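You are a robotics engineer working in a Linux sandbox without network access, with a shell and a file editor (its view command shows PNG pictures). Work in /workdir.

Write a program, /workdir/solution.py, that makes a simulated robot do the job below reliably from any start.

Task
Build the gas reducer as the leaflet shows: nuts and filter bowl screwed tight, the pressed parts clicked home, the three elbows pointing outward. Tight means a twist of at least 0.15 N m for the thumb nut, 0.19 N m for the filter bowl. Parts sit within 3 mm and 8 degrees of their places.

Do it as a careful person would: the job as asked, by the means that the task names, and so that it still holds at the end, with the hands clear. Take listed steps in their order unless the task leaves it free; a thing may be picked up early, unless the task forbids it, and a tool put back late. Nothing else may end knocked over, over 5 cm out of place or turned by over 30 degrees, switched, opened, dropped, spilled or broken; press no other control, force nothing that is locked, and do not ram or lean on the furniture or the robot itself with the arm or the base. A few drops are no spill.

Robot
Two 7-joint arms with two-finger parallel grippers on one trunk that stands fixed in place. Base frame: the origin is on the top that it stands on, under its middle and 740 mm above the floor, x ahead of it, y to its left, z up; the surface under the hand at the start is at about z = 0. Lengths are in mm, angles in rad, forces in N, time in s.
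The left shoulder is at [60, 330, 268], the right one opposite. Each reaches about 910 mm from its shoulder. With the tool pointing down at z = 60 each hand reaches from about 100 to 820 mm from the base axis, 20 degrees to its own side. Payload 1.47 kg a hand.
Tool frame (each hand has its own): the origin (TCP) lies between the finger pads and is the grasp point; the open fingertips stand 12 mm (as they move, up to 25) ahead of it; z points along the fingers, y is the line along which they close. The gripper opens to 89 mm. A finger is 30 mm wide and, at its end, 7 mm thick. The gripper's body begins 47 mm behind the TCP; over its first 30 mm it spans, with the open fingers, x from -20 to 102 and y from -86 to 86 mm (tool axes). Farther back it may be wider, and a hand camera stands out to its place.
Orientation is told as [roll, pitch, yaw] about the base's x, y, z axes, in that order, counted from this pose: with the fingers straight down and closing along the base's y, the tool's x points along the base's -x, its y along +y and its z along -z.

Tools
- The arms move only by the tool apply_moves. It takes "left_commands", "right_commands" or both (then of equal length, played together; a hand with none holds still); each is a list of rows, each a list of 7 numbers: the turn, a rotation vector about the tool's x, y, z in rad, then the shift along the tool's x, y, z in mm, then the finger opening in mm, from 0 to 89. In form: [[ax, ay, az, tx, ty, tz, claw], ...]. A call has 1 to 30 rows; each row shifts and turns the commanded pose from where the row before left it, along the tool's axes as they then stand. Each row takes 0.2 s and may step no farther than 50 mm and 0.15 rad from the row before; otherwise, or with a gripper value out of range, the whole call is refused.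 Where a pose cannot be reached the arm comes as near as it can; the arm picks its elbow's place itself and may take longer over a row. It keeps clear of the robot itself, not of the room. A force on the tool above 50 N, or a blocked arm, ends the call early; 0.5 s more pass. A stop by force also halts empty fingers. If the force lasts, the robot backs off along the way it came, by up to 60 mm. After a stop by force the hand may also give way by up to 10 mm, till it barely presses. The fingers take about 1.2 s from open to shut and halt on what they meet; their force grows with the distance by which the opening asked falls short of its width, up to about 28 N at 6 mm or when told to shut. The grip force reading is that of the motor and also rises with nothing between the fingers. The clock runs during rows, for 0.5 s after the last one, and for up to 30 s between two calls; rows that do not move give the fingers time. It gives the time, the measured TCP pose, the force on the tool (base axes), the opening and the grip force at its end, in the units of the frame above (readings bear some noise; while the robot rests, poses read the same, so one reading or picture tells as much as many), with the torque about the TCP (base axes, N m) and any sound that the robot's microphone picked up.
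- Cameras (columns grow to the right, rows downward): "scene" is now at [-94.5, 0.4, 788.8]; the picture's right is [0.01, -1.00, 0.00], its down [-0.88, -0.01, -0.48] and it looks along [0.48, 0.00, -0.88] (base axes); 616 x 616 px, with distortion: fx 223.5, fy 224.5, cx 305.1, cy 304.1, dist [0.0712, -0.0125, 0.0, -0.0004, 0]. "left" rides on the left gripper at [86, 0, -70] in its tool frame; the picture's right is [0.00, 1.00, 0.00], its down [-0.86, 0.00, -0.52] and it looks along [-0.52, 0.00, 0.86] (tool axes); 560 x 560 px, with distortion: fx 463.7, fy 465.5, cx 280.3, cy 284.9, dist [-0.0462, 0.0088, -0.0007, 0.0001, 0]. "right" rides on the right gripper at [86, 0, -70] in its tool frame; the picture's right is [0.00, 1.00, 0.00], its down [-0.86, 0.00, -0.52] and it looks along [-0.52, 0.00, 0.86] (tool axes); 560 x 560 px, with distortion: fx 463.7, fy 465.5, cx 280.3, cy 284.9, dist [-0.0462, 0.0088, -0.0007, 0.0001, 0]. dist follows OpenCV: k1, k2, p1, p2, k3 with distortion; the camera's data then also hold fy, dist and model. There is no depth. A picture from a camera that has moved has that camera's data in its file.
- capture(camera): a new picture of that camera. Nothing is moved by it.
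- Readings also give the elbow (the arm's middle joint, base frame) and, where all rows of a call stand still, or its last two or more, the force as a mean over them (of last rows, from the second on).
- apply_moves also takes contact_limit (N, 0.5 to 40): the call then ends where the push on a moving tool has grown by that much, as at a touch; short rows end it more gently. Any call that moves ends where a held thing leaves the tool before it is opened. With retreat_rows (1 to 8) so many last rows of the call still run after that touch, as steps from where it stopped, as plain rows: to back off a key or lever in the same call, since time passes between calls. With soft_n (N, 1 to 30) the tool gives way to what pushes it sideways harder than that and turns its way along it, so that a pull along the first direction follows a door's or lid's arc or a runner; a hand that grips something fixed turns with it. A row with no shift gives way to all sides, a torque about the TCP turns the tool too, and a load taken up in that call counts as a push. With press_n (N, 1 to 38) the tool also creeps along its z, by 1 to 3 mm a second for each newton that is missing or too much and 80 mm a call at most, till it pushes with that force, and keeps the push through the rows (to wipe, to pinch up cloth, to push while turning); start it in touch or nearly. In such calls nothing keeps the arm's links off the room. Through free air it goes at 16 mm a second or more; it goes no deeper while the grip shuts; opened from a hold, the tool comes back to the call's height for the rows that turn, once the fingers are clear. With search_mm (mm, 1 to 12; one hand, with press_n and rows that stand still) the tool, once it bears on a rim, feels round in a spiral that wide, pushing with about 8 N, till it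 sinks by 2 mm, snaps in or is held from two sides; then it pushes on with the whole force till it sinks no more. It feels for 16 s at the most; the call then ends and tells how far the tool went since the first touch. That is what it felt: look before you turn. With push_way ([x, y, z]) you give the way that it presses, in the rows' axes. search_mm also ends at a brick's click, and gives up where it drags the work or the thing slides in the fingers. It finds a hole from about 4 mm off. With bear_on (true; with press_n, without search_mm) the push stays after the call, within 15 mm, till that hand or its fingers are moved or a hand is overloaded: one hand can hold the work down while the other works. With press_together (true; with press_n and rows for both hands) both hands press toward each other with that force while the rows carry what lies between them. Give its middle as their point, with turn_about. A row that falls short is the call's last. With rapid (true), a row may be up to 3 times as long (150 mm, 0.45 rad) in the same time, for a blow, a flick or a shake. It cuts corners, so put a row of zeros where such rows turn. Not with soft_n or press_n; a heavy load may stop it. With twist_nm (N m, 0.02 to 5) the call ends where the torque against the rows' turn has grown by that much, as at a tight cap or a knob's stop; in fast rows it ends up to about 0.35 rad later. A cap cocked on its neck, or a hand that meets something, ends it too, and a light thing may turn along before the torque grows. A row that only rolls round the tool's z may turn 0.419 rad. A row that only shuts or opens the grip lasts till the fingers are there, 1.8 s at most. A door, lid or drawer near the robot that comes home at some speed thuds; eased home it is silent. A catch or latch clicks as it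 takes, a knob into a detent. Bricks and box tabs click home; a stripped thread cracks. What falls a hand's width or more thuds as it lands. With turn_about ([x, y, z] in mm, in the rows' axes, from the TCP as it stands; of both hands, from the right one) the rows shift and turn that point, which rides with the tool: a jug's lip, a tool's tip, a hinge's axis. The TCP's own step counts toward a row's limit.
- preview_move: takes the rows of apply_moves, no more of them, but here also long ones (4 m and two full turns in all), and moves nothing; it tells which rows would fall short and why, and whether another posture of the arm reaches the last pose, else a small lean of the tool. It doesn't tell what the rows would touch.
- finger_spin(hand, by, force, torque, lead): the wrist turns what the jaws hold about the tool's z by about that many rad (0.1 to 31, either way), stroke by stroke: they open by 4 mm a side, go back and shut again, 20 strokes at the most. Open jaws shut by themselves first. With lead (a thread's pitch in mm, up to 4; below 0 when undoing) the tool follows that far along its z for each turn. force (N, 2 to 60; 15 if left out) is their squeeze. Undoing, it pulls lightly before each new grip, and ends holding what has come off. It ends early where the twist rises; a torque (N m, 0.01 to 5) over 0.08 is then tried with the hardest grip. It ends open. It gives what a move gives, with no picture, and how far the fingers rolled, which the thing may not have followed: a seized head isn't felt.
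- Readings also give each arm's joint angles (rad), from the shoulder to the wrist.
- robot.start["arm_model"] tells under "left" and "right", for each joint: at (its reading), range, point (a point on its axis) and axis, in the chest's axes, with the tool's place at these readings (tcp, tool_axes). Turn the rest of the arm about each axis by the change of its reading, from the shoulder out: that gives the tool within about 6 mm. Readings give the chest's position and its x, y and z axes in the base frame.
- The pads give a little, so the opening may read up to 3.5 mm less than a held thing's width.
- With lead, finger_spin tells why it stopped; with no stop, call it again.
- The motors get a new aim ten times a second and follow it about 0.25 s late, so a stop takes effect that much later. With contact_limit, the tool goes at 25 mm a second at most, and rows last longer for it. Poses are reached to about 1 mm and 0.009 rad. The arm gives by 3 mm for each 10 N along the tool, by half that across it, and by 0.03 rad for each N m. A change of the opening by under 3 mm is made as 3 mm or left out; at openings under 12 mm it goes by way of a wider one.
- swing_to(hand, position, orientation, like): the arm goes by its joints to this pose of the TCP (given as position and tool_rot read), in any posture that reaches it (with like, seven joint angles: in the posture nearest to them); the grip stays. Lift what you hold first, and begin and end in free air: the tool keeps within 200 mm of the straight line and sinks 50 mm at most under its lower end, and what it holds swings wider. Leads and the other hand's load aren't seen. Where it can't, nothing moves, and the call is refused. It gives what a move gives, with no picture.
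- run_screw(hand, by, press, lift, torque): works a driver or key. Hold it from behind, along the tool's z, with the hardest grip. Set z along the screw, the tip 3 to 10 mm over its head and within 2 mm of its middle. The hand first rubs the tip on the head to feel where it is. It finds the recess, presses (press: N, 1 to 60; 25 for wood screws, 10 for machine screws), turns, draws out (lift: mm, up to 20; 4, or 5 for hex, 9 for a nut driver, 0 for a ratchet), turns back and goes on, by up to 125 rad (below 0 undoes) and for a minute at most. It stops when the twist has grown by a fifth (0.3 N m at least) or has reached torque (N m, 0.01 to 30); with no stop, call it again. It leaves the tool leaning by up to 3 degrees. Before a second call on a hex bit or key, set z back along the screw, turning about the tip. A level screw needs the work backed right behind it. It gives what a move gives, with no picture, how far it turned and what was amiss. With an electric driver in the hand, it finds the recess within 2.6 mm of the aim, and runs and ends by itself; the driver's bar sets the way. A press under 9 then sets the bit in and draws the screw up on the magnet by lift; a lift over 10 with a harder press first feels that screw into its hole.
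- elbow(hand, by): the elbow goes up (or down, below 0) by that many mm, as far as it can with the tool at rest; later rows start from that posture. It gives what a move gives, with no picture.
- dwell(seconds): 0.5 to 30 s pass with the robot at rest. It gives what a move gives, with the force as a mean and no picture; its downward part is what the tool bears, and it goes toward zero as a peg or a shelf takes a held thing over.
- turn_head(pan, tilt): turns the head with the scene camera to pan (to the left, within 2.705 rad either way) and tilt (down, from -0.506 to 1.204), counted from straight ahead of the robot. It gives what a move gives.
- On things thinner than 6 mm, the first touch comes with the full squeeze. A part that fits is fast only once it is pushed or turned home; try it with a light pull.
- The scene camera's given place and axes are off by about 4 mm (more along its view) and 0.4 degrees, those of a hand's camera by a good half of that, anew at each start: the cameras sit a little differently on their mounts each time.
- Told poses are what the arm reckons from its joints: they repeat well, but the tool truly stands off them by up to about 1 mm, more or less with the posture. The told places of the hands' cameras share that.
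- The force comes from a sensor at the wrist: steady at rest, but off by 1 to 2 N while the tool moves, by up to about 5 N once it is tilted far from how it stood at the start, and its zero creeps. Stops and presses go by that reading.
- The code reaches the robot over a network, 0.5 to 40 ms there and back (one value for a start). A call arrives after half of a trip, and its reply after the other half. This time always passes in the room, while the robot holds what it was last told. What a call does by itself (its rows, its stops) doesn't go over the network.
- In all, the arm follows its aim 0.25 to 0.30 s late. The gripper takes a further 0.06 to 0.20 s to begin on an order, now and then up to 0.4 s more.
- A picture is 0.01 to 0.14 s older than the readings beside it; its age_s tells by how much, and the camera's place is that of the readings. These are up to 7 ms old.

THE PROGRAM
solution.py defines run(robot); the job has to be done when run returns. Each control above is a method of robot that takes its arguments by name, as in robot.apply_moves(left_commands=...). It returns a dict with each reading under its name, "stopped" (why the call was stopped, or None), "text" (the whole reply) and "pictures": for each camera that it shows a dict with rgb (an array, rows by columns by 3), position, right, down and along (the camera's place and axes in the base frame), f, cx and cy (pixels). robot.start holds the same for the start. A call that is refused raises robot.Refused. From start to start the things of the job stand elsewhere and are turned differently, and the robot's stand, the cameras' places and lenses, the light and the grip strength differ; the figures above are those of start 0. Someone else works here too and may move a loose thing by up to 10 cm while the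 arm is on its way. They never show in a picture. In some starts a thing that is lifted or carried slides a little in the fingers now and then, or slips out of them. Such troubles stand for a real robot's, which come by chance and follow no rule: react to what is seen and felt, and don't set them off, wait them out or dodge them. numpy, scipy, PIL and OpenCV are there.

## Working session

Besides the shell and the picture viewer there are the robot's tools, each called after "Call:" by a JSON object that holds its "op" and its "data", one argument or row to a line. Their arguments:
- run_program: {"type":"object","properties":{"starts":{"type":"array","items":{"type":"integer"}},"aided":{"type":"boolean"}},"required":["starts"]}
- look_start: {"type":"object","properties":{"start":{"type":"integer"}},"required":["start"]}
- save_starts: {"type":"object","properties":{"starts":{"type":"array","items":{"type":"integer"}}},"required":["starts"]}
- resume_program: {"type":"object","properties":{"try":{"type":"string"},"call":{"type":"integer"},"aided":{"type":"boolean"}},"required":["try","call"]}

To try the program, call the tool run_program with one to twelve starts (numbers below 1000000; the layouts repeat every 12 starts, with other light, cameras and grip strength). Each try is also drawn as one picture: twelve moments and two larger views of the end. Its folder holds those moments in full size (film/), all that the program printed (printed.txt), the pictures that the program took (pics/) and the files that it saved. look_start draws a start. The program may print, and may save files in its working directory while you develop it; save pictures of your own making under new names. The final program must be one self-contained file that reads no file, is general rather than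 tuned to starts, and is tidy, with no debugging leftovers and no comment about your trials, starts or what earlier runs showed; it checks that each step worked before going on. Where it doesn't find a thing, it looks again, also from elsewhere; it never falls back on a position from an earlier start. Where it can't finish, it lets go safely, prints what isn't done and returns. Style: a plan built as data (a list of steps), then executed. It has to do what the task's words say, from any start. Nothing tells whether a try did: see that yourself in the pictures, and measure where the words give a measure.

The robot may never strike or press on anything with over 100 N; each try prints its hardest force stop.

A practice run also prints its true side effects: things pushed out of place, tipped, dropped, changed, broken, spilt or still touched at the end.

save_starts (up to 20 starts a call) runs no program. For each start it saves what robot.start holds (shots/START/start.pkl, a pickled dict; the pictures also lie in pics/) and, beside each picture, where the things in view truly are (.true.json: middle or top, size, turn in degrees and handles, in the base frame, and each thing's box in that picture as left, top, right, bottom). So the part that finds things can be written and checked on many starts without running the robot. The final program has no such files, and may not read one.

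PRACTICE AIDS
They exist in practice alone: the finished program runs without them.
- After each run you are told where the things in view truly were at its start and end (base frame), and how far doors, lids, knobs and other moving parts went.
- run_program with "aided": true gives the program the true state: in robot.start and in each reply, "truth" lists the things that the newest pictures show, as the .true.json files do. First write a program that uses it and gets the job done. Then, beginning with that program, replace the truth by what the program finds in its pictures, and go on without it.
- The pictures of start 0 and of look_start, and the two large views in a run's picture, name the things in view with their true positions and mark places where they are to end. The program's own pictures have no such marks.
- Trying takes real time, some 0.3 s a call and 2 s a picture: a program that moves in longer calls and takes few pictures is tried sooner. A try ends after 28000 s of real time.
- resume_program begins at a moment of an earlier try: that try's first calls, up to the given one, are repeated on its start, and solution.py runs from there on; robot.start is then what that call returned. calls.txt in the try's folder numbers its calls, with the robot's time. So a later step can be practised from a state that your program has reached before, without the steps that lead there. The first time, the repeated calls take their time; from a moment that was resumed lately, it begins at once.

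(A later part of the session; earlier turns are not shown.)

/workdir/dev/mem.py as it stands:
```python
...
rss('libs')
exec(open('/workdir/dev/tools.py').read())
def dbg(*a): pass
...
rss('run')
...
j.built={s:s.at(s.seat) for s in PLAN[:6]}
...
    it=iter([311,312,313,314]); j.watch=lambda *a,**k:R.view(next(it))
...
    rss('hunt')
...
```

```bash
cd /workdir; cat dev/src/00_head.py dev/src/20_view.py dev/src/45_plan.py
```

```text
"""Builds the gas reducer as its leaflet shows."""

import copy
import itertools
from contextlib import suppress
from dataclasses import dataclass, field, replace
from functools import cached_property, lru_cache, partial

import cv2
import numpy as np
from scipy import ndimage
from scipy.spatial import ConvexHull, cKDTree
from scipy.spatial.transform import Rotation

# ---------------------------------------------------------------- pictures

LENS_PLACE = vec(86, 0, -70)
LENS_WAY = unit(vec(-0.52, 0, 0.86))
LENS_TILT = angle_between(LENS_WAY, EZ)
TONES = np.array([(1 / 3, 1 / 3, 1 / 3), (1.5, -1.5, 0), (0.5, 0.5, -1)], np.float32)  # lightness, red, yellow

# Each colour runs from shade to glare through these tints (see View.tints).
COLOURS = {
    "wood": [(-1.1, 0.02, 0.03), (0, 0, 0), (0.25, -0.02, -0.03)],
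    "brass": [(-1.9, 0.25, 0.6), (-1, 0.22, 0.85), (-0.6, 0.07, 0.48), (0.2, 0.05, 0.44), (0.45, -0.13, 0.2),
              (0.55, -0.16, -0.2)],
    "bronze": [(-1.6, 0.04, 0.25), (-0.8, 0.04, 0.31), (-0.2, 0.03, 0.27)],
    "yellow": [(-0.5, 0.1, 1.2), (0, 0.06, 1.1), (0.1, 0.05, 0.8), (0.3, 0, 0.5)],
    "green": [(-1.2, -0.45, 0.1), (-0.4, -0.66, 0.12), (0, -0.4, -0.08)],
    "red": [(-1.3, 0.6, -0.15), (-0.7, 0.8, -0.12), (-0.6, 0.6, -0.18), (-0.2, 0.4, -0.2)],
    "orange": [(-1.3, 0.5, 0.5), (-0.8, 0.33, 0.2), (0.1, 0.3, 0.18), (0.4, 0.08, 0.06), (0.5, -0.14, -0.14)],
    "blue": [(-1.7, -0.35, -0.5), (-0.7, -0.52, -0.65), (-0.6, -0.36, -0.48), (-0.1, -0.3, -0.42)],
    "grey": [(-0.9, -0.14, -0.23), (0.55, -0.17, -0.26)],
    "steel": [(-1.1, 0.02, 0.03), (0, 0, 0), (0.55, -0.17, -0.26), (-0.9, -0.14, -0.23)],  # may mirror the wood
    "black": [(-2.1, -0.1, -0.17), (-0.7, -0.15, -0.27)],
    "slate": [(-1.4, -0.16, -0.26), (-0.3, -0.19, -0.3)],
    "white": [(-0.2, -0.13, -0.19), (0.5, -0.14, -0.22)],
}
TINT_SPREAD, TINT_LEAST, TINT_MOST = vec(0.36, 0.06, 0.09), vec(-2.6, -1, -0.9), vec(1, 1.2, 1.7)


def tint_cells(tints):
    cells = (np.clip(tints, TINT_LEAST, TINT_MOST) - TINT_LEAST) * (3 / TINT_SPREAD)
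    return tuple(np.moveaxis(cells.round().astype(np.int16), -1, 0))


@lru_cache(maxsize=None)
def likeness_table(colour):
    line = np.array(COLOURS[colour], float)
    elsewhere = np.ones(np.add(tint_cells(TINT_MOST), 1), bool)
    elsewhere[tint_cells(spread(line[:-1], line[1:], 0.01)[0])] = False
    return np.exp(-(ndimage.distance_transform_edt(elsewhere) / 5) ** 3).astype(np.float32)


def viewpoint(target, distance, yaw, tilt=LENS_TILT):
    """The tool pose from which the hand's camera has the target in the middle of its picture."""
    R = attitude(yaw, tilt)
    return Pose(target - R @ (LENS_PLACE + LENS_WAY * distance), R)


@dataclass
class Mount:
    """How a camera truly sits, in the frame in which it is told to sit, and how it shows the table's wood."""
    error: Pose = field(default_factory=Pose)
    wood: tuple = (5.0, 0.16, 0.28)


class View:
    def __init__(self, picture, mount, tool=None, opening=None):
        self.rgb = np.ascontiguousarray(picture["rgb"], np.uint8)
        u, _, v = np.linalg.svd(np.array([picture[name] for name in ("right", "down", "along")], float).T)
        self.told = Pose(picture["position"], u @ v)
        self.focal = vec(picture["f"], picture.get("fy", picture["f"]))
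        self.centre = vec(picture["cx"], picture["cy"])
        self.dist = np.array(picture.get("dist", np.zeros(5)), float)
        self.size = vec(*self.rgb.shape[1::-1])
        self.mount, self.tool, self.opening = mount, tool, opening

    @property
    def pose(self):
        return self.told @ self.mount.error

    def within(self, frame):
        """The same picture, with its camera placed in another frame."""
        view = copy.copy(self)
        view.told, view.tool = frame.inv @ self.told, frame.inv @ self.tool
        return view

    def pixels(self, local):
        depth = np.maximum(local[..., 2], 1.0)
        x, y = np.clip(local[..., 0] / depth, -1.6, 1.6), np.clip(local[..., 1] / depth, -1.6, 1.6)
        k1, k2, p1, p2, k3 = self.dist
        r = x * x + y * y
        gain = 1 + r * (k1 + r * (k2 + r * k3))
        bent = (x * gain + 2 * p1 * x * y + p2 * (r + 2 * x * x), y * gain + p1 * (r + 2 * y * y) + 2 * p2 * x * y)
        return np.stack(bent, -1) * self.focal + self.centre

    def project(self, points):
        return self.pixels(self.pose.inv(points))

    def rays(self, pixels):
        ideal = (np.asarray(pixels, float).reshape(-1, 1, 2) - self.centre) / self.focal
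        flat = cv2.undistortPoints(ideal, np.eye(3), self.dist)[:, 0]
        return unit(np.c_[flat, np.ones(len(flat))]) @ self.pose.R.T

    def on_level(self, pixels, height=0.0):
        rays, eye = self.rays(pixels), self.pose.p
        return eye + rays * ((height - eye[2]) / np.minimum(rays[:, 2:], -1e-3))

    @cached_property
    def soft(self):
        return cv2.GaussianBlur(self.rgb.astype(np.float32), (0, 0), 0.6)

    @cached_property
    def tints(self):
        """Lightness, red over green and green over blue: logarithms, counted from those of the table's wood."""
        red, green, blue = np.log(cv2.GaussianBlur(self.soft, (0, 0), 0.6) + 8).transpose(2, 0, 1)
        tints = np.dstack([green, red - green, green - blue])
        wooden = (np.abs(tints - (5.0, 0.16, 0.28)) < (0.7, 0.1, 0.1)).all(2)
        if wooden.mean() > 0.08:
            self.mount.wood = np.median(tints[wooden], axis=0)
        return tint_cells(tints - self.mount.wood)

    def likeness(self, colour):
        return likeness_table(colour)[self.tints]

    def covered(self, pieces, margin):
        """A mask of the pixels within the margin of any of the (piece, pose) pairs."""
        mask = np.zeros(self.rgb.shape[:2], np.uint8)
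        for piece, pose in pieces:
            local = (self.pose.inv @ pose)(piece.dots)
            local = local[(np.abs(local[:, :2]) < 1.6 * local[:, 2:]).all(1)]
            if len(local) > 2:
                cv2.fillConvexPoly(mask, cv2.convexHull(self.pixels(local).round().astype(np.int32)), 1)
        return cv2.dilate(mask, np.ones((2 * margin + 1,) * 2)) > 0

    @property
    def fingers(self):
        return [(finger_shape(round(self.opening * 2) / 2, 0.9), self.tool)] if self.tool else []

    def sample(self, image, pixels):
        if not pixels.size:
            return np.zeros(pixels.shape[:-1] + image.shape[2:])
        flat = pixels.reshape(-1, pixels.shape[-2], 2).astype(np.float32)
        values = cv2.remap(image, flat, None, cv2.INTER_LINEAR, borderMode=cv2.BORDER_REPLICATE)
        return values.reshape(pixels.shape[:-1] + image.shape[2:])

    def sees(self, points, things=()):
        """Which points are in the picture and hidden neither by the fingers nor by the (shape, pose) pairs."""
        pixels = self.project(points)
        seen = ((pixels > 3) & (pixels < self.size - 4)).all(1) & (self.pose.inv(points)[:, 2] > 20)
        for shape, pose in [*things, *self.fingers]:
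            back = pose.inv
            seen[seen] = ~shape.hides(back(self.pose.p), back(points[seen]))
        return seen

    def contour(self, shape, pose, others=()):
        """The indices of the shape's edge points that show as an outline or a crease."""
        sight = unit(pose.inv(self.pose.p) - shape.points)
        left, right = (sight * shape.left).sum(1) > 0, (sight * shape.right).sum(1) > 0
        picks = np.flatnonzero((left != right) | (shape.sharp & left))
        return picks[self.sees(pose(shape.points[picks]), [(shape, pose), *others])]

    def edge_profiles(self, points, ways, reach):
        """The strength of the picture's edges across each projected edge point, in steps of half a pixel."""
        pixels = self.project(points)
        along = self.project(points + ways * 0.1) - pixels
        scale = np.linalg.norm(along, axis=1) * 10
        along = unit(along)
        across = along[:, ::-1] * (-1, 1)
        offsets = np.arange(-round(reach * 2) - 2, round(reach * 2) + 3) / 2
        lines = pixels[:, None] + across[:, None] * offsets[:, None]
        rgb = sum(self.sample(self.soft, lines + along[:, None] * s) for s in (-1.3, 0, 1.3)) / 3
        level = ndimage.uniform_filter1d(rgb, 15, axis=1, mode="nearest")[:, 1:-1] + 18
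        change = ((rgb[:, 2:] - rgb[:, :-2]) / level) @ TONES.T
        return pixels, across, scale, offsets[1:-1], np.linalg.norm(change, axis=2)

    def match(self, shape, pose, picks, reach):
        """Pairs the picked edge points with the likeliest edge of the picture within reach."""
        points = shape.points[picks]
        pixels, across, scale, offsets, strength = self.edge_profiles(pose(points), shape.ways[picks] @ pose.R.T, reach)
        before, here, after = strength[:, :-2], strength[:, 1:-1], strength[:, 2:]
        liking = np.sqrt(here) * ((here >= before) & (here > after)) * np.exp(-(offsets[1:-1] / reach) ** 2)
        rows, best = np.arange(len(points)), liking.argmax(1)
        a, b, c = before[rows, best], here[rows, best], after[rows, best]
        shift = offsets[1:-1][best] + np.clip(0.25 * (a - c) / np.minimum(a - 2 * b + c, -1e-9), -0.25, 0.25)
        trust = np.clip((b - 0.015) / 0.06, 0, 1) * (liking[rows, best] > 0)
        return Matches(self, points, pixels + across * shift[:, None], across, trust, shape.lengths[picks] * scale)


@dataclass
class Matches:
    view: View
    points: np.ndarray
    pixels: np.ndarray
    across: np.ndarray
    trust: np.ndarray
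    lengths: np.ndarray

    def misses(self, pose, error):
        local = ((self.view.pose @ error).inv @ pose)(self.points)
        return ((self.view.pixels(local) - self.pixels) * self.across).sum(1)


@dataclass
class Fit:
    pose: Pose
    score: float
    shown: float


def best_fit(fits):
    return max(fits, key=lambda found: found.score)


def fit(shape, pose, views, freedom, reaches=(8, 5, 3, 2), others=(), axes=None, pivot=None, mount=None):
    """Lays the shape's edges on those of the pictures.

    freedom is how far the pose is expected to be off: three shifts along the axes and three turns about the pivot.
    With mount, that camera's place on the hand is corrected as well. The score is the share of edges found.
    """
    axes = np.eye(3) if axes is None else axes
    pivot = shape.middle if pivot is None else pivot
    sigma = np.r_[freedom, (3, 3, 3, 0.005, 0.005, 0.005) if mount else np.zeros(6)]
    free = np.flatnonzero(sigma)
    total = np.zeros(len(free))

    def moved(step):
        d = np.zeros(12)
        d[free] = step * sigma[free]
        there = pose.turned(axes @ d[3:6], pose(pivot)).shifted(axes @ d[:3])
        return there, Pose(d[6:9], turn(d[9:]))

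    def misses(step):
        return np.concatenate([m.misses(*moved(step)) for m in matches])

    for reach in reaches:
        picks = [view.contour(shape, pose, others) for view in views]
        if sum(map(len, picks)) < 6:
            return Fit(pose, 0.0, 0.0)
        for _ in range(2):
            matches = [view.match(shape, pose, pick, reach) for view, pick in zip(views, picks)]
            trust, lengths = (np.concatenate([getattr(m, name) for m in matches]) for name in ("trust", "lengths"))
            step = np.zeros(len(free))
            left = miss = misses(step)
            if not len(free):
                break
            J = np.stack([misses(row * 1e-3) - miss for row in np.eye(len(free))], 1) / 1e-3
            for _ in range(4):
                weight = 0.1 * trust * lengths / (1 + (left / (0.3 * reach)) ** 2) ** 2
                step = -np.linalg.solve((J.T * weight) @ J + np.eye(len(free)), (J.T * weight) @ miss + total)
                left = miss + J @ step
            total += step
            pose, error = moved(step)
            if mount:
                mount.error = mount.error @ error
    return Fit(pose, float((trust * lengths * np.exp(-(left / 1.4) ** 2)).sum() / lengths.sum()), float(lengths.sum()))


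# ---------------------------------------------------------------- the plan

@dataclass(eq=False)
class Step:
    """A part, its place on the body and what is done to it once it is set in. Heights are those of its underside."""
    kind: Kind
    place: tuple
    mouth: float  # where it first meets its guide on the way down
    seat: float  # where it is home
    proud: float = 0.0  # how far above its seat it stands when it is only set in
    snug: bool = False  # whether it has to be pushed even so far
    leeway: float = 1.3  # how much too high it may be felt without a search for the way in
    plain: float = 0.48  # the share of its edges that has to show for it to count as there
    then: tuple = ()
    yaw: float = 0.0
    pitch: float = 0.0
    torque: float = 0.0

    def at(self, height, yaw=0.0):
        return flat_pose(*self.place, height, self.yaw + yaw)

    def admits(self, pose):
        """Whether a part in this pose is set in as it should be."""
        off, folds = pose.p - self.at(self.seat).p, 0 if "point" in self.then else self.kind.folds
        twist = abs(wrap(pose.yaw - self.yaw, 2 * np.pi / folds)) * self.kind.shape.radius if folds else 0
        return (norm(off[:2]) < 2.5 and -3 < off[2] < self.proud + 2.8 + 2 * self.snug and twist < 3
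                and pose.axis[2] > np.cos(0.12))


ATTEMPTS = 6  # at each step
TORQUE_MARGIN = 1.5
UPRIGHT_ONLY = (PIN, COVER, NUT, CAP)  # set in with the fingers straight down
IN_PORT = dict(mouth=PORT_TOP, seat=PORT_TOP - 9, proud=1.5)

PLAN = [
    Step(BUNG, INLET_PORT, **IN_PORT, snug=True, then=("press",)),
    Step(SENSOR, SENSOR_PORT, **IN_PORT, then=("press",)),
    Step(PIN, VALVE_SEAT, mouth=35.7, seat=30.1, plain=0.6),
    Step(LEVER, FORKS, mouth=52.2, seat=45.4, yaw=np.pi / 2),
    Step(DIAPHRAGM, (0, 0), mouth=RIM_TOP, seat=53.75),
    Step(SPRING, (0, 0), mouth=75.75, seat=57.75),
    Step(SPRING_SEAT, (0, 0), mouth=87.45, seat=82.45),
    Step(COVER, (0, 0), mouth=72.0, seat=59.2),
    *(Step(NUT, stud, mouth=72.0, seat=65.5, proud=5.8, leeway=-3, then=("screw",), pitch=1.0, torque=0.15)
      for stud in STUDS),
    Step(CAP, (0, 0), mouth=112.2, seat=103.1, proud=1.7, then=("press",)),
    Step(ELEMENT, FILTER_POST, mouth=75.5, seat=37.8),
    Step(MAGNET, FILTER_POST, mouth=75.5, seat=63.8),
    Step(BOWL, FILTER_POST, mouth=37.8, seat=32.0, proud=4.3, leeway=4, then=("screw",), pitch=1.5, torque=0.19),
    Step(GAS_ELBOW, GAS_PORT, **IN_PORT, then=("point", "press"), yaw=np.pi),
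    *(Step(WATER_ELBOW, port, **IN_PORT, then=("point", "press"), yaw=-np.pi / 2) for port in WATER_PORTS),
]
```

```bash
cd /workdir; cat dev/src/35_scan.py; cat dev/mem.py
```

```text
# ---------------------------------------------------------------- finding things in a picture

@dataclass(eq=False)
class Part:
    kind: Kind
    pose: Pose
    odds: dict = field(default_factory=dict)  # how well each kind matches what was seen, 1 for the best
    whole: bool = True
    view: View = None

    @property
    def thing(self):
        return self.kind.shape, self.pose

    @property
    def middle(self):
        return self.pose(self.kind.shape.middle)

    def overlaps(self, other):
        return norm((self.middle - other.middle)[:2]) < 0.6 * (self.kind.shape.radius + other.kind.shape.radius)


def pieces_of(things):
    return [(piece, pose) for shape, pose in things for piece in shape.pieces]


def table_outline(view):
    """The corners of the wooden top."""
    grid = np.stack(np.meshgrid(np.arange(-300, 1100, 5), np.arange(-1200, 1200, 5), 0.0), -1)[:, :, 0]
    wood = ndimage.binary_opening(view.sample(view.likeness("wood"), view.project(grid)) > 0.6, iterations=3)
    labels, count = ndimage.label(wood)
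    if not count:
        return None
    largest = labels == np.bincount(labels[wood]).argmax()
    return cv2.boxPoints(cv2.minAreaRect(grid[largest][:, :2].astype(np.float32)))


def floor_under(point, fixtures):
    """The height of what a loose part at this point lies on."""
    for shape, pose in fixtures:
        ground = shape.pieces[0].corners.reshape(-1, 3)
        x, y, _ = pose.inv(point)
        if shape in (BODY, BLOCK) and (ground.min(0)[:2] < (x, y)).all() and ((x, y) < ground.max(0)[:2]).all():
            return float(ground[:, 2].max())
    return 0.0


def refit(kind, pose, views, reaches, others=(), rocking=0.0):
    """Fits a part that rests on something; with rocking it may also stand higher, lower or aslant."""
    spins = kind.folds or abs(pose.axis[2]) < 0.98
    freedom = (5, 5, rocking * 20, rocking, rocking, 0.2 if spins else 0)
    return fit(kind.shape, pose, views, freedom, reaches, others)


def other_way_up(kind, pose, views, freedom, others):
    """The part's pose turned over, provided that the pictures clearly favour it."""
    fits = []
    for _ in range(4):
        fits.append(fit(kind.shape, pose, views, freedom, (8, 5, 3, 2), others))
        pose = kind.turned_over(fits[-1].pose)
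    same, over = best_fit(fits[::2]), best_fit(fits[1::2])
    dbg('flip', round(same.score, 2), round(over.score, 2))
    return over.pose if over.score > max(same.score + 0.03, 0.45) else None


def shows_hollow(view, pose):
    """Whether what is taken for the bowl's closed end is so much darker than its wall that it must be the open one."""
    points, normals, _, _ = BOWL.shape.patches
    facing = (unit(pose.inv(view.pose.p) - points) * normals).sum(1) > 0.3
    radii, reds = np.linalg.norm(points[:, :2], axis=1), view.sample(view.soft, view.project(pose(points)))[:, 0]
    end, wall = reds[facing & (radii < 13) & (normals[:, 2] > 0.9)], reds[facing & (radii > 18)]
    return len(end) > 0 and len(wall) > 0 and np.percentile(end, 25) < 0.31 * np.median(wall)


class Scan:
    """A picture set against what is known to be in it; screens hide the table, fixtures may have parts on them."""

    def __init__(self, view, outline, screens, fixtures=()):
        self.view, self.fixtures = view, list(fixtures)
        self.open = self.on_table(outline) & ~view.covered(pieces_of([*screens, *view.fingers]), 6 if view.tool else 2)
        self.open[[0, -1]] = self.open[:, [0, -1]] = False
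        self.backdrop = view.likeness("wood")
        pieces = pieces_of(fixtures)
        for colour in {piece.colour for piece, _ in pieces}:
            there = view.covered([(piece, pose) for piece, pose in pieces if piece.colour == colour], 3)
            alike = ("grey", "black", "white", colour)
            self.backdrop = np.maximum(self.backdrop, there * np.minimum(sum(map(view.likeness, alike)), 1))
        self.gain, self.marks = map(lru_cache(maxsize=None), (self.gain, self.marks))

    def on_table(self, outline):
        columns, rows = (np.arange(1.5, size, 4) for size in self.view.size)
        points = self.view.on_level(np.stack(np.meshgrid(columns, rows), -1))[:, :2] - outline.mean(0)
        sides = np.diff(outline[:3], axis=0)
        inside = (np.abs(points @ unit(sides).T) < np.linalg.norm(sides, axis=1) / 2 - 12).all(1)
        return np.kron(inside.reshape(len(rows), -1), np.ones((4, 4), bool))

    def shows(self, points, margin=4):
        """Which points are in plain sight, with so many pixels to spare."""
        room = cv2.distanceTransform(self.open.astype(np.uint8), cv2.DIST_L2, 3)
        return (self.view.sample(room, self.view.project(points)) > margin) & self.view.sees(points, self.fixtures)

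    def gain(self, colour):
        """How much better this colour accounts for each pixel than what is known."""
        return (0.8 * self.view.likeness(colour) + 0.2 - self.backdrop) * self.open

    def marks(self, colour):
        """Like gain, but also for the fixtures' colours: grey over blue, blue if rippled, black if it stands out."""
        view = self.view
        lightness, scale = TINT_LEAST[0] + view.tints[0] * TINT_SPREAD[0] / 3, view.focal[0] / view.pose.p[2]

        def off(*colours):
            return ~view.covered([entry for entry in pieces_of(self.fixtures) if entry[0].colour in colours], 3)

        if colour == "grey":
            strange = off("grey", "slate")
        elif colour == "blue":
            pitch = int(6 * scale)
            strange = (ndimage.grey_closing(lightness, pitch) - ndimage.grey_opening(lightness, pitch)) / 0.25 - 0.5
        elif colour == "black":
            around = np.minimum(ndimage.grey_closing(lightness, int(30 * scale)), -0.3)
            strange = off("black") * (around - lightness) / 0.45
        else:
            return self.gain(colour)
        strange = 1.8 * view.likeness(colour) * np.clip(strange, 0, 1) - 0.8 - view.likeness("wood")
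        return np.float32(np.maximum(self.gain(colour), strange * self.open))

    def placings(self, shape, turns, near, reach, floor=0.0):
        """For each turn of the shape: the area that it accounts for at best within reach, and its pose there."""
        view = self.view
        points, normals, colours, _ = shape.patches
        centre, eye = view.project(near[None])[0], view.pose.p
        cell = shape.spacing * 1.3
        step = cell * view.focal[0] / view.pose.inv(vec(*near[:2], shape.half[2]))[2]
        half, slide = int(shape.radius * 1.5 / cell) + 1, int(reach / cell) + 1
        offsets = np.arange(-half - slide, half + slide + 1) * step
        grid = np.stack(np.meshgrid(offsets, offsets), -1) + centre
        gains = [sum(view.sample(self.gain(colour), grid + np.multiply(shift, step)) / 4
                     for shift in itertools.product((-0.25, 0.25), repeat=2)) for colour in shape.palette]
        for R in turns:
            height = shape.resting(R, near, floor)(shape.middle)[2]
            pose = shape.resting(R, eye + (near - eye) * (height - eye[2]) / (near[2] - eye[2]), floor)
            facing = ((pose.inv(eye) - points) * normals).sum(1) > 0
            local = (view.pose.inv @ pose)(points[facing])
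            order = np.argsort(-local[:, 2])
            i, j = np.clip(((view.pixels(local[order]) - centre) / step).round().astype(int) + half, 0, 2 * half).T
            stamp = np.full((2 * half + 1,) * 2, -1)
            stamp[j, i] = colours[facing][order]
            areas = sum(cv2.matchTemplate(gain, np.float32(stamp == k), cv2.TM_CCORR) for k, gain in enumerate(gains))
            _, area, _, place = cv2.minMaxLoc(areas)
            middle = view.on_level(centre + np.subtract(place, slide) * step, height)[0]
            yield area * cell ** 2, shape.resting(R, middle, floor)

    def worth(self, shape, pose, gain=None):
        """The area that the shape accounts for in this pose, and the area that it shows."""
        gain = gain or self.gain
        points, normals, colours, areas = shape.patches
        areas = areas * (unit(pose.inv(self.view.pose.p) - points) * normals).sum(1)
        shown = areas > 0
        shown[shown] = self.view.sees(pose(points[shown]), [(shape, pose), *self.fixtures])
        pixels = self.view.project(pose(points[shown]))
        gains = sum(self.view.sample(gain(name), pixels) * (colours[shown] == k)
                    for k, name in enumerate(shape.palette))
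        return float(gains @ areas[shown]), float(areas[shown].sum())

    def locate(self, shape, places):
        """The fit of a large thing that stands roughly square to the robot and near one of the places."""
        turns = [turn(EZ * yaw) for yaw in np.linspace(-0.6, 0.6, 13)]
        hits = [max(self.placings(shape, turns[::3], place, 110), key=first) for place in places]
        fits = []
        for _, pose in sorted(hits, key=first)[-6:]:
            area, pose = max(self.placings(shape, turns, pose(shape.middle), 40), key=first)
            found = fit(shape, pose, [self.view], (15, 15, 0, 0, 0, 0.1), (5, 3, 2))
            fits.append((area * found.score ** 2, found))
        return max(fits, key=first)[1]

    def identify(self, blob, kinds):
        """The part that best accounts for a patch of pixels, if any does."""
        view = self.view
        pixels = np.argwhere(blob)[:, ::-1]
        near = view.on_level(pixels.mean(0), 10)[0]
        floor = floor_under(near, self.fixtures)
        scale = view.focal[0] / view.pose.inv(near)[2]
        area, reach = len(pixels) / scale ** 2, np.ptp(pixels, axis=0).max() / scale / 2 + 6
        hits = []
        for kind in kinds:
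            alike = np.max([self.gain(colour)[blob] for colour in kind.shape.palette], 0).mean()
            if alike < 0.33 or kind.shape.radius ** 2 > 6 * area:
                continue
            for rest in kind.rests:
                headings = yaws(24)
                if abs(rest[2, 2]) > 0.99:
                    headings = headings / kind.folds if kind.folds else [0]
                turns = [turn(EZ * yaw) @ rest for yaw in headings]
                chance = 1 if kind.usual(rest) else 0.88
                found = sorted(self.placings(kind.shape, turns, near, reach, floor), key=first, reverse=True)
                other_way = [hit for hit in found if norm(rotvec(hit[1].R.T @ found[0][1].R)) > 2.5]
                hits += [(worth * chance, kind, pose, chance) for worth, pose in found[:1] + other_way[:1]]
        hits.sort(key=first, reverse=True)
        fits = []
        for rough, kind, pose, chance in hits[:8]:
            if rough > max(0.72 * hits[0][0], 25):
                found = refit(kind, pose, [view], (2 + 2 * scale, 2 + scale, 2), self.fixtures)
                worth, shown = self.worth(kind.shape, found.pose)
                if worth > 0.3 * shown and found.score > 0.25:
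                    fits.append((worth * (0.3 + found.score) * chance, kind, found.pose))
        if not fits:
            return None
        best, kind, pose = max(fits, key=first)
        if kind is BOWL and shows_hollow(view, pose):
            pose = refit(kind, kind.turned_over(pose), [view], (2 + scale, 2), self.fixtures).pose
        odds = {other: worth / best for worth, other, _ in sorted(fits, key=first)}
        return Part(kind, pose, odds, bool(self.open[ndimage.binary_dilation(blob, iterations=4)].all()))

    def parts(self, kinds):
        colours = {colour for kind in kinds for colour in kind.shape.palette}
        strange = cv2.GaussianBlur(np.max([self.gain(colour) for colour in colours], 0), (0, 0), 1.2)
        left, found = strange > 0.3, []
        least = 25 * (self.view.focal[0] / self.view.pose.p[2]) ** 2
        for _ in range(30):
            labels, _ = ndimage.label(left)
            sizes = np.bincount(labels[left], minlength=1)
            if sizes.max() < least:
                break
            blob = labels == sizes.argmax()
            part = self.identify(blob, kinds)
            taken = self.view.covered(pieces_of([part.thing]), 3) if part else blob
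            if part and (taken & blob).any():
                found.append(part)
                for colour in colours:
                    self.gain(colour)[taken] = 0
            left &= ~(taken if (taken & blob).any() else blob)
        return found


def any_turns(kind):
    """Turns, evenly spread, that cover every way in which the part can lean."""
    tilts = [turn(EZ * yaw) @ turn(EY * lean) for lean in np.linspace(0, np.pi, 9)
             for yaw in yaws(max(1, round(16 * np.sin(lean))))]
    spins = yaws(16)[:16 // kind.folds if kind.folds else 1]
    return [R @ turn(EZ * spin) for R in tilts for spin in spins if R[2, 2] > -0.1 or not kind.reversible]


def weighed(shape, found, others):
    """The fit, marked down if it has the shape floating, or sunk into the table or one of the other things."""
    points = found.pose(shape.balls[:, :3])
    gaps = np.min([points[:, 2] + 1.5] + [other.gaps(pose.inv(points)) for other, pose in others], 0)
    doubt = (gaps < 0).mean() + 0.03 * max(0.0, gaps.min() - 2.5)
    return Fit(found.pose, found.score - doubt, found.shown)


def fit_any_way(kind, centre, views, marks, others):
    """The fit of a part that lies near the centre; marks holds each view's map for each of the part's colours."""
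    shape = kind.shape
    stride = len(shape.patches[0]) // 900 + 1
    points, normals, colours, _ = (array[::stride] for array in shape.patches)
    places = centre + np.array(list(itertools.product(np.linspace(-0.35, 0.35, 5), repeat=3))) * shape.radius
    turns = any_turns(kind)
    worth = np.zeros((len(turns), len(places)))
    for view, maps in zip(views, marks):
        sight, there, middle = view.pose.p - centre, view.project(places), view.project(centre)
        cell = shape.radius / 7 * view.focal[0] / norm(sight)
        for row, R in zip(worth, turns):
            front = np.flatnonzero(normals @ (sight @ R) > 0)
            front = front[np.argsort(-points[front] @ (sight @ R))]
            stamp = ((view.project(centre + (points[front] - shape.weight_centre) @ R.T) - middle) / cell).round()
            once = np.unique(stamp @ (1, 1000), return_index=True)[1]
            pixels = np.clip((there[:, None] + stamp[once] * cell).round(), 0, view.size - 1).astype(int)
            row += maps[colours[front[once]], pixels[..., 1], pixels[..., 0]].sum(1)
    hits = [(row.max(), Pose(places[row.argmax()] - R @ shape.weight_centre, R)) for row, R in zip(worth, turns)]
    freedom = np.repeat((shape.radius / 5, 0.2), 3)
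    reaches = [reach for reach in (20, 11, 6, 3, 2) if reach < max(7, 0.4 * shape.radius)]
    guesses = [pose for _, pose in sorted(hits, key=first)[-20:]]
    if not kind.folds:
        guesses += [pose.shifted(toward(way) * 0.25 * shape.radius) for _, pose in hits if abs(pose.axis[2]) > 0.99
                    for way in yaws(5)]
    fits = []
    for _ in range(3):
        fits += [weighed(shape, fit(shape, pose, views, freedom, reaches, others), others) for pose in guesses]
        guesses = [found.pose for found in sorted(fits, key=lambda found: found.score)[-3:]]
        guesses += [kind.turned_over(pose) for pose in guesses if not kind.reversible]
        guesses += [pose.shifted(pose.R @ way * 0.2 * shape.radius) for pose in guesses[2::3]
                    for way in (EX, EY, EZ, -EX, -EY, -EZ) if best_fit(fits).score < 0.68]
    return best_fit(fits)


def settled(kind, found, views, others):
    """The fitted pose, or the one near it with the part at rest on a level surface if that matches about as well."""
    shape, R, middle = kind.shape, found.pose.R, found.pose(kind.shape.middle)
    R = swing(R @ kind.rest_like(R)[2], EZ) @ R
    pose = shape.resting(R, middle, floor_under(middle, others))
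    rise = (middle - pose(shape.middle))[2]
    level = weighed(shape, refit(kind, pose.raised(rise * (abs(rise) > 4)), views, (5, 3, 2), others), others)
    dbg('settled', round(found.score, 2), round(level.score, 2))
    return level.pose if level.score > found.score - 0.06 else found.pose


def perches(shape, fixtures, centre, reach):
    """Where within reach of the centre the shape's middle may be when it lies on the table or on a fixture."""
    steps = np.arange(-reach, reach, 4)
    tops = [np.array(list(itertools.product(steps + centre[0], steps + centre[1], [0])))]
    tops = np.vstack(tops + [pose(stand.patches[0][stand.patches[1][:, 2] > 0.5]) for stand, pose in fixtures])
    tops = tops[np.linalg.norm((tops - centre)[:, :2], axis=1) < reach]
    cells = np.vstack([tops + EZ * height for height in (shape.half.min(), shape.half.max())])
    return np.unique((cells / 4).round(), axis=0) * 4


def find_fallen(kind, scans, cells):
    """The best fit, in pictures from several sides, of a part that lies in any way at one of the cells."""
    shape, fixtures, views = kind.shape, scans[0].fixtures, [scan.view for scan in scans]
    marks = [np.array([scan.marks(colour) for colour in shape.palette]) for scan in scans]
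    votes, voters = np.zeros((2, len(cells)))
    for view, maps in zip(views, marks):
        blurred = cv2.GaussianBlur(maps.max(0), (0, 0), 0.2 * shape.radius * view.focal[0] / view.pose.p[2])
        seen = view.sees(cells, fixtures)
        votes, voters = votes + seen * view.sample(blurred, view.project(cells)), voters + seen
    votes, fits = votes / (voters + 1), [Fit(Pose(), 0.0, 0.0)]
    while len(fits) < 7 and votes.max(initial=0) > 0.2 and fits[-1].score < 0.68:
        centre = cells[votes.argmax()]
        votes[np.linalg.norm(cells - centre, axis=1) < min(shape.radius, 25)] = 0
        found = fit_any_way(kind, centre, views, marks, fixtures)
        if found.score > 0.6:
            votes[np.linalg.norm(cells - centre, axis=1) < shape.radius] = 0
        worth, shown = np.mean([scan.worth(shape, found.pose, scan.marks) for scan in scans], 0)
        fits.append(found if shown > 0.05 * shape.patches[3].sum() and worth > 0.15 * shown else fits[0])
        dbg('fallen', centre, found.pose(shape.middle), found.pose.R[2], round(found.score, 2), round(shown / shape.patches[3].sum(), 3), round(worth / max(shown, 1), 2))
    return best_fit(fits)


import resource
import numpy, cv2, scipy.spatial, scipy.ndimage
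rss('libs')
exec(open('/workdir/dev/tools.py').read())
def dbg(*a): pass
rss('import')
R=Run(37,89); j=jobof(37,89); j.links=lambda v:[]
rss('run')
j.calib=fit(BODY,j.body,[R.view(i) for i in (1,2,3)],(5,5,.4,0,0,.03),(24,12,5))
rss('fit body')
for i in range(7,16): j.take_in(R.view(i))
rss('survey')
j.built={s:s.at(s.seat) for s in PLAN[:6]}
for k in range(3):
    it=iter([311,312,313,314]); j.watch=lambda *a,**k:R.view(next(it))
    p=j.hunt(SPRING_SEAT,vec(338,471,7),150,0.5)
    rss('hunt')
s=list(j.nudges(p)); rss('nudges')
del j.watch; j.watch=lambda *a,**k:None
j.survey(vec(300,0,0),100,lambda:False,looks=1); rss('survey grid')
v=R.view(0); o=table_outline(v); rss('outline'); Scan(v,o,j.things()).locate(BODY,[vec(345,100,30)]); rss('locate')
```

```bash
cd /workdir; cat dev/src/50_bench.py; cat runs/042_start106/printed.txt; ls runs/042_start106/pics | wc -l; cat runs/042_start100/printed.txt
```

```text
# ---------------------------------------------------------------- looking round

class Bench:
    """Both arms, and what their cameras have found on the table."""

    def __init__(self, robot):
        self.robot = robot
        self.arms = [Arm(robot, side) for side in ("left", "right")]
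        self.busy = list(self.arms)
        self.trunk = [(HEAD_POLE, Pose())] + [(FOOT_ZONE, Pose(arm.chain.foot)) for arm in self.arms]
        self.outline = None
        self.fixtures = {}
        self.loose = []
        self.laid_out = []  # the loose parts as they were first found
        self.built = {}  # step: the pose of its part on the body
        self.tried = []  # the (arm, tool pose) pairs already used for the step in work
        self.upset = set()  # the kinds of which a part may have fallen or been knocked over

    @property
    def body(self):
        return self.fixtures[BODY]

    def assembly(self, without=None):
        return [(step.kind.shape, self.body @ pose) for step, pose in self.built.items() if step is not without]

    def things(self, without=None):
        return [*self.trunk, *self.fixtures.items(), *self.assembly(without),
                *(part.thing for part in self.loose if part is not without)]

    def withdraw(self, arm):
        """Lifts the hand, and what it holds, till there is room round it."""
        outline, things = arm.outline(), self.things()
        for rise in range(0, 121, 10):
            balls = placed(outline, arm.aim.raised(rise))
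            if lowest(balls) > TRAVEL_HEIGHT - 3 and clearance(balls, things) > 8:
                break
        if rise:
            arm.rise(rise, rest=2)

    def park(self, arm):
        """Brings the arm to its own side with the elbow up, backing out of a tight place first where it has to."""
        self.withdraw(arm)
        for radius, bearing, height in ((430, 0.75, 330), (380, 0.6, 300), (480, 1.0, 280)) * 2:
            home, things = arm.chain.from_polar((radius, bearing * arm.sign, height, 0, 0, np.pi)), self.things()
            path = arm.route(home, things)
            if path:
                arm.travel(path, rest=0)
            if arm.pose.p[2] > SWING_HEIGHT and (arm.drift > 0.8 or not path):
                arm.swing(home)
            if norm(arm.pose.p - home.p) < 15:
                self.busy = [other for other in self.busy if other is not arm]
                return
            arm.send(arm.rows(arm.way_back(things) or arm.way_out(things)) + arm.still(2), contact_limit=8)
        raise Trouble(f"the {arm.side} arm finds no way to its side")

    def use(self, arm):
        for other in self.busy:
            if other is not arm:
                self.park(other)
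        self.busy = [arm]

    def go(self, arm, goal, then=()):
        self.use(arm)
        path = arm.route(goal, self.things(), then, tries=2)
        if path:
            self.tried.append((arm, goal))
            arm.travel(path)
        return bool(path)

    def staleness(self, arm, pose):
        """A price for doing once more what has been tried already."""
        return sum(6 * np.exp(-(norm(pose.p - old.p) / 50) ** 2 - (norm(pose.R - old.R) / 1.3) ** 2)
                   for other, old in self.tried if other is arm)

    def effort(self, arm, pose):
        """A rough price for bringing this arm to the pose."""
        radius = norm((pose((0, 0, -190)) - arm.chain.foot)[:2])
        roll, crowding = arm.chain.polar(pose)[5] - np.pi, sum(arm.chain.crowding([pose]))
        return (max(0, 290 - radius, radius - 540) / 100) ** 2 + (roll / 2.4) ** 4 + crowding / 15

    def watch(self, point, distance, tilts=(0.0, 0.3, -0.3), along=None, arms=None, without=None):
        """A picture of the point from the handiest viewpoint, if possible looking along the given heading."""
        things = self.things(without)
        options = []
        for arm, yaw, (rank, tilt) in itertools.product(arms or self.arms, yaws(16), enumerate(tilts)):
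            goal = viewpoint(point, distance, yaw, tilt)
            price = self.effort(arm, goal) + self.staleness(arm, goal) + rank
            price += (arm not in self.busy) * 0.8 + abs(wrap(yaw - arm.pose.yaw)) / 6
            if along:
                price += 3 * min(abs(wrap(yaw - wanted)) for wanted in along)
            options.append((price, arm, goal))
        for _, arm, goal in sorted(options, key=first):
            balls = placed(hand_balls(89), goal)
            if lowest(balls) < TRAVEL_HEIGHT or clearance(balls, things) < 12 or not arm.chain.reaches(goal, things):
                continue
            if any(shape.hides(pose.inv(goal(LENS_PLACE)), pose.inv([point]))[0] for shape, pose in things):
                continue
            arm.claw = 89.0
            if self.go(arm, goal):
                return arm.look()
        return None

    def links(self, view):
        return [link for arm in self.arms for link in arm.links(with_hand=arm.mount is not view.mount)]

    def find_fixtures(self):
        """Finds the table, the body, the leaflet and the parts plate with the head's camera."""
        for arm in self.busy:
            self.park(arm)
        for pan in (None, 0.0, 0.5, -0.5):
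            if pan is not None:
                self.robot.turn_head(pan=pan, tilt=1.0)
            view = View(self.robot.capture(camera="scene")["pictures"]["scene"], Mount())
            self.outline, self.fixtures = table_outline(view), {}
            for shape, rows in ((BODY, (220, 420)), (LEAFLET, (480, 660)), (BLOCK, (220, 420))):
                if self.outline is not None:
                    scan = Scan(view, self.outline, self.things() + self.links(view))
                    found = scan.locate(shape, [vec(x, y, shape.half[2]) for x in rows for y in range(-500, 501, 200)])
                    dbg('fixture', found.pose.p, round(found.pose.yaw, 2), round(found.score, 2))
                    if found.score > 0.45:
                        self.fixtures[shape] = found.pose
            if len(self.fixtures) == 3:
                return
        if BODY not in self.fixtures or LEAFLET not in self.fixtures:
            raise Trouble("the reducer's body and its leaflet are not both in sight")

    def calibrate(self, arm):
        """Learns how the hand's camera sits, and where the body is, from pictures of it; returns these."""
        ahead = heading(self.body.p - arm.chain.foot) + np.pi
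        views = [self.watch(self.body((0, 0, RIM_TOP)), distance, tilts, [ahead + roll], [arm])
                 for distance, roll, tilts in ((200, 1.6, (0, 0.2)), (300, 0, (LENS_TILT, 0.3, 0)),
                                               (200, -1.6, (-0.2, 0, 0.2)))]
        views = sorted(filter(None, views), key=lambda view: view.pose.p[2])
        if len(views) < 2:
            raise Trouble(f"the {arm.side} camera cannot be brought over the body")
        turns = [turn(EZ * yaw) @ self.body.R for yaw in np.linspace(-0.1, 0.1, 9)]
        scan = Scan(views[-1], self.outline, self.trunk)
        pose = max(scan.placings(BODY, turns, self.body(BODY.middle), 40), key=first)[1]
        pose = fit(BODY, pose, views[-1:], (10, 10, 0, 0, 0, 0.05), (10, 6, 3)).pose
        for reaches in ((12, 8, 5, 3, 2, 2), (24, 18, 12, 8, 5, 3, 2, 2)):
            arm.mount.error = Pose()
            found = fit(BODY, pose, views, (5, 5, 0.4, 0, 0, 0.03), reaches, mount=arm.mount)
            dbg('calibrate', arm.side, found.pose.p, round(found.score, 2), arm.mount.error.p)
            if found.score > 0.55:
                shift = (found.pose.p - self.body.p) * (1, 1, 0)
                self.fixtures = {shape: pose.shifted(shift) for shape, pose in self.fixtures.items()}
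                self.fixtures[BODY] = found.pose
                return views
        raise Trouble(f"the body does not show clearly to the {arm.side} camera")

    def scan(self, view, also=()):
        if BLOCK in self.fixtures and view.sees(self.fixtures[BLOCK](BLOCK.corners)).mean() > 0.6:
            found = fit(BLOCK, self.fixtures[BLOCK], [view], (5, 5, 0, 0, 0, 0.03), (12, 6, 3))
            if found.score > 0.5:
                self.fixtures[BLOCK] = found.pose
        screens = [(HEAD_POLE, Pose()), *self.links(view), (LEAFLET, self.fixtures[LEAFLET])]
        stands = [(shape, pose) for shape, pose in self.fixtures.items() if shape is not LEAFLET]
        return Scan(view, self.outline, screens, [*stands, *self.assembly(), *also])

    def take_in(self, view):
        """Brings the list of loose parts up to date with a picture, and returns the parts wholly shown in it."""
        scan = self.scan(view)
        fresh = [part for part in scan.parts(list(filter(self.needed, KINDS)))
                 if not self.behind_leaflet(part.middle[None])[0]]
        whole = [part for part in fresh if part.whole]
        self.loose = whole + [part for part in self.loose if not any(map(part.overlaps, whole))
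                              and not scan.shows(part.pose(part.kind.shape.balls[:, :3])).all()]
        self.loose += [part for part in fresh if not any(map(part.overlaps, self.loose))]
        dbg('seen', *(f'{p.kind.name}{p.middle[:2].round()}{p.pose.axis[2]:.0f}{"" if p.whole else "?"}' for p in fresh))
        return [part for part in fresh if part in self.loose]

    def behind_leaflet(self, points):
        x, y, _ = self.fixtures[LEAFLET].inv(points).T
        return (x > -5) & (np.abs(y) < 225)

    def survey(self, near, reach, enough, looks=18):
        """Looks the table over from above, from near a point outward, until enough() or all of it is seen."""
        corner, a, _, b = self.outline
        u, v = (np.linspace(0.03, 0.97, int(norm(side - corner) / 20)) for side in (a, b))
        cells = (corner + u[:, None, None] * (a - corner) + v[:, None] * (b - corner)).reshape(-1, 2)
        cells = np.c_[cells, np.full(len(cells), 15.0)]
        ranges = np.array([np.linalg.norm(cells - pose.p, axis=1) for _, pose in self.trunk])
        cells = cells[(ranges.min(0) > 95) & (ranges[1:].min(0) < 760) & (cells[:, 0] > 0) & ~self.behind_leaflet(cells)
                      & (np.linalg.norm(cells - self.body.p, axis=1) > 90)]
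        nearness, unseen = 1 / (1 + (np.linalg.norm(cells - near, axis=1) / reach) ** 4), np.ones(len(cells))
        close = np.linalg.norm(cells[::3, None, :2] - cells[:, :2], axis=2) < 190
        for _ in range(looks):
            if enough() or (close @ unseen).max() < 8:
                return
            weights = nearness * unseen ** 2
            handy = 1 + 2.0 * (cells[::3, 1] * self.busy[0].sign > -60 if self.busy else 0)
            around = close[np.argmax(close @ weights * handy)]
            target = cells[np.linalg.norm(cells - np.average(cells[around], 0, weights[around]), axis=1).argmin()]
            view = self.watch(target, 400, (LENS_TILT, 0.3, 0.0))
            unseen[around] *= 0.4
            if view:
                self.take_in(view)
                unseen[self.scan(view).shows(cells, margin=22)] = 0

    def inspect(self, part):
        """Looks at a part closely; returns the picture and what shows in it."""
        lengthwise = [heading(part.pose.axis), heading(-part.pose.axis)] if abs(part.pose.axis[2]) < 0.5 else None
        for distance in (205, 270):
            view = self.watch(part.middle, distance, along=None if part.kind.folds else lengthwise, without=part)
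            if view:
                self.loose = [other for other in self.loose if other is not part]
                return view, self.take_in(view)
        return None, []

    def hunt(self, kind, point, reach, least):
        """A part of this kind that lies in any way round the point, if one fits with at least this score."""
        views = (self.watch(point + 45 * EZ, 200, (0.2, 0, 0.4), [yaw]) for yaw in yaws(4))
        broad = [other for other in self.loose if other.kind in (COVER, DIAPHRAGM) and other.kind is not kind]
        scans = [self.scan(view, [other.thing for other in broad if other.whole]) for view in views if view]
        if len(scans) < 2:
            return None
        views, fixtures, fits, known = [scan.view for scan in scans], scans[0].fixtures, [], []
        cells = perches(kind.shape, fixtures, point, reach)
        for other in self.loose:
            in_question = norm(other.middle - point) < 20
            if other.kind is kind and in_question:
                fits.append(refit(kind, other.pose, views, (8, 5, 3, 2), fixtures, rocking=0.03))
            elif other.whole and not (in_question or other in broad or floor_under(other.middle, fixtures)):
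                cells = cells[np.linalg.norm(cells - other.middle, axis=1) > other.kind.shape.radius]
                known.append(other.middle)
        found = best_fit([*fits, find_fallen(kind, scans, cells)])
        if found.score < least or any(norm(found.pose(kind.shape.middle) - middle) < 8 for middle in known):
            return None
        part = Part(kind, settled(kind, found, views, fixtures), whole=False)
        part.view = max(scans, key=lambda scan: scan.worth(*part.thing, scan.marks)).view
        self.loose = [part] + [other for other in self.loose if other in broad or not part.overlaps(other)]
        return part

    def hunt_on(self, kind, stands, least):
        """The same on top of and beside the body or the parts plate."""
        parts = (self.hunt(kind, self.fixtures[stand](2 * stand.half * EZ), stand.radius + 10, least)
                 for stand in stands)
        return next(filter(None, parts), None)

    def needed(self, kind):
        return sum(step.kind is kind and step not in self.built for step in PLAN)

    def at_hand(self, kind):
        return sum(part.kind is kind and part.whole and not floor_under(part.middle, self.fixtures.items())
                   for part in self.loose)

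    def lacking(self, kind):
        return self.at_hand(kind) < self.needed(kind)

    def find(self, kind, near):
        """A part of this kind on the table, freshly seen from close by. One that has fallen may look like another."""
        tried, upset = [], kind in self.upset

        def rank(part):
            unmoved = any(other.kind is part.kind is not kind and other.overlaps(part) for other in self.laid_out)
            return upset and unmoved, -part.odds.get(kind, 0), not part.whole, norm(part.middle - near)

        def suspects():
            parts = [part for part in self.loose
                     if (part.odds.get(kind, 0) > 0.6 or upset and self.at_hand(part.kind) > self.needed(part.kind))
                     and sum(norm(part.middle - spot) < 15 for spot in tried) < 1 + (part.kind is kind)]
            return sorted(parts, key=rank)

        for _ in range(8):
            self.survey(near, 130, suspects)
            if not suspects():
                break
            suspect = suspects()[0]
            near = suspect.middle
            tried.append(near)
            view, parts = self.inspect(suspect)
            close = [part for part in parts if norm(part.middle - near) < 25]
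            found = next((part for part in close if part.kind is kind), None)
            if found:
                found.view = view
            if upset and close:
                found = self.hunt(kind, (found or close[0]).middle, 20, 0.5 if found else 0.62) or found
            if found:
                return found
        return None

    def seek(self, kind, near):
        """A loose part of this kind. One that was lost near the point comes first, as it may lie in the way."""
        stands, close = [stand for stand in (BODY, BLOCK) if stand in self.fixtures], []
        if kind in self.upset:
            self.loose = [part for part in self.loose if part.odds]
            self.survey(near, 130, lambda: not self.lacking(kind), looks=2)
            close = [stand for stand in stands if self.lacking(kind)
                     and (np.abs(self.fixtures[stand].inv(near)) < stand.half + 130).all()]
        part = self.hunt_on(kind, close, 0.58) or self.find(kind, near) or self.hunt_on(kind, stands, 0.42)
        if not part:
            raise Trouble(f"no {kind.name} is to be seen")
        return part


valve pin: the valve pin does not show in its place
valve pin: the valve pin cannot be reached from above
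valve pin: the valve pin cannot be reached from above
valve pin: the valve pin cannot be reached from above
240
temperature sensor: the temperature sensor slipped out of the fingers
thumb nut: the thumb nut is no longer where it was
thumb nut: the thumb nut slipped out of the fingers
thumb nut: the thumb nut slipped out of the fingers
thumb nut: the fingers did not close on the thumb nut as they should
gas elbow: the gas elbow cannot be reached from above
gas elbow: the gas elbow cannot be reached from above
gas elbow: the gas elbow cannot be reached from above
The gas reducer is built.
```

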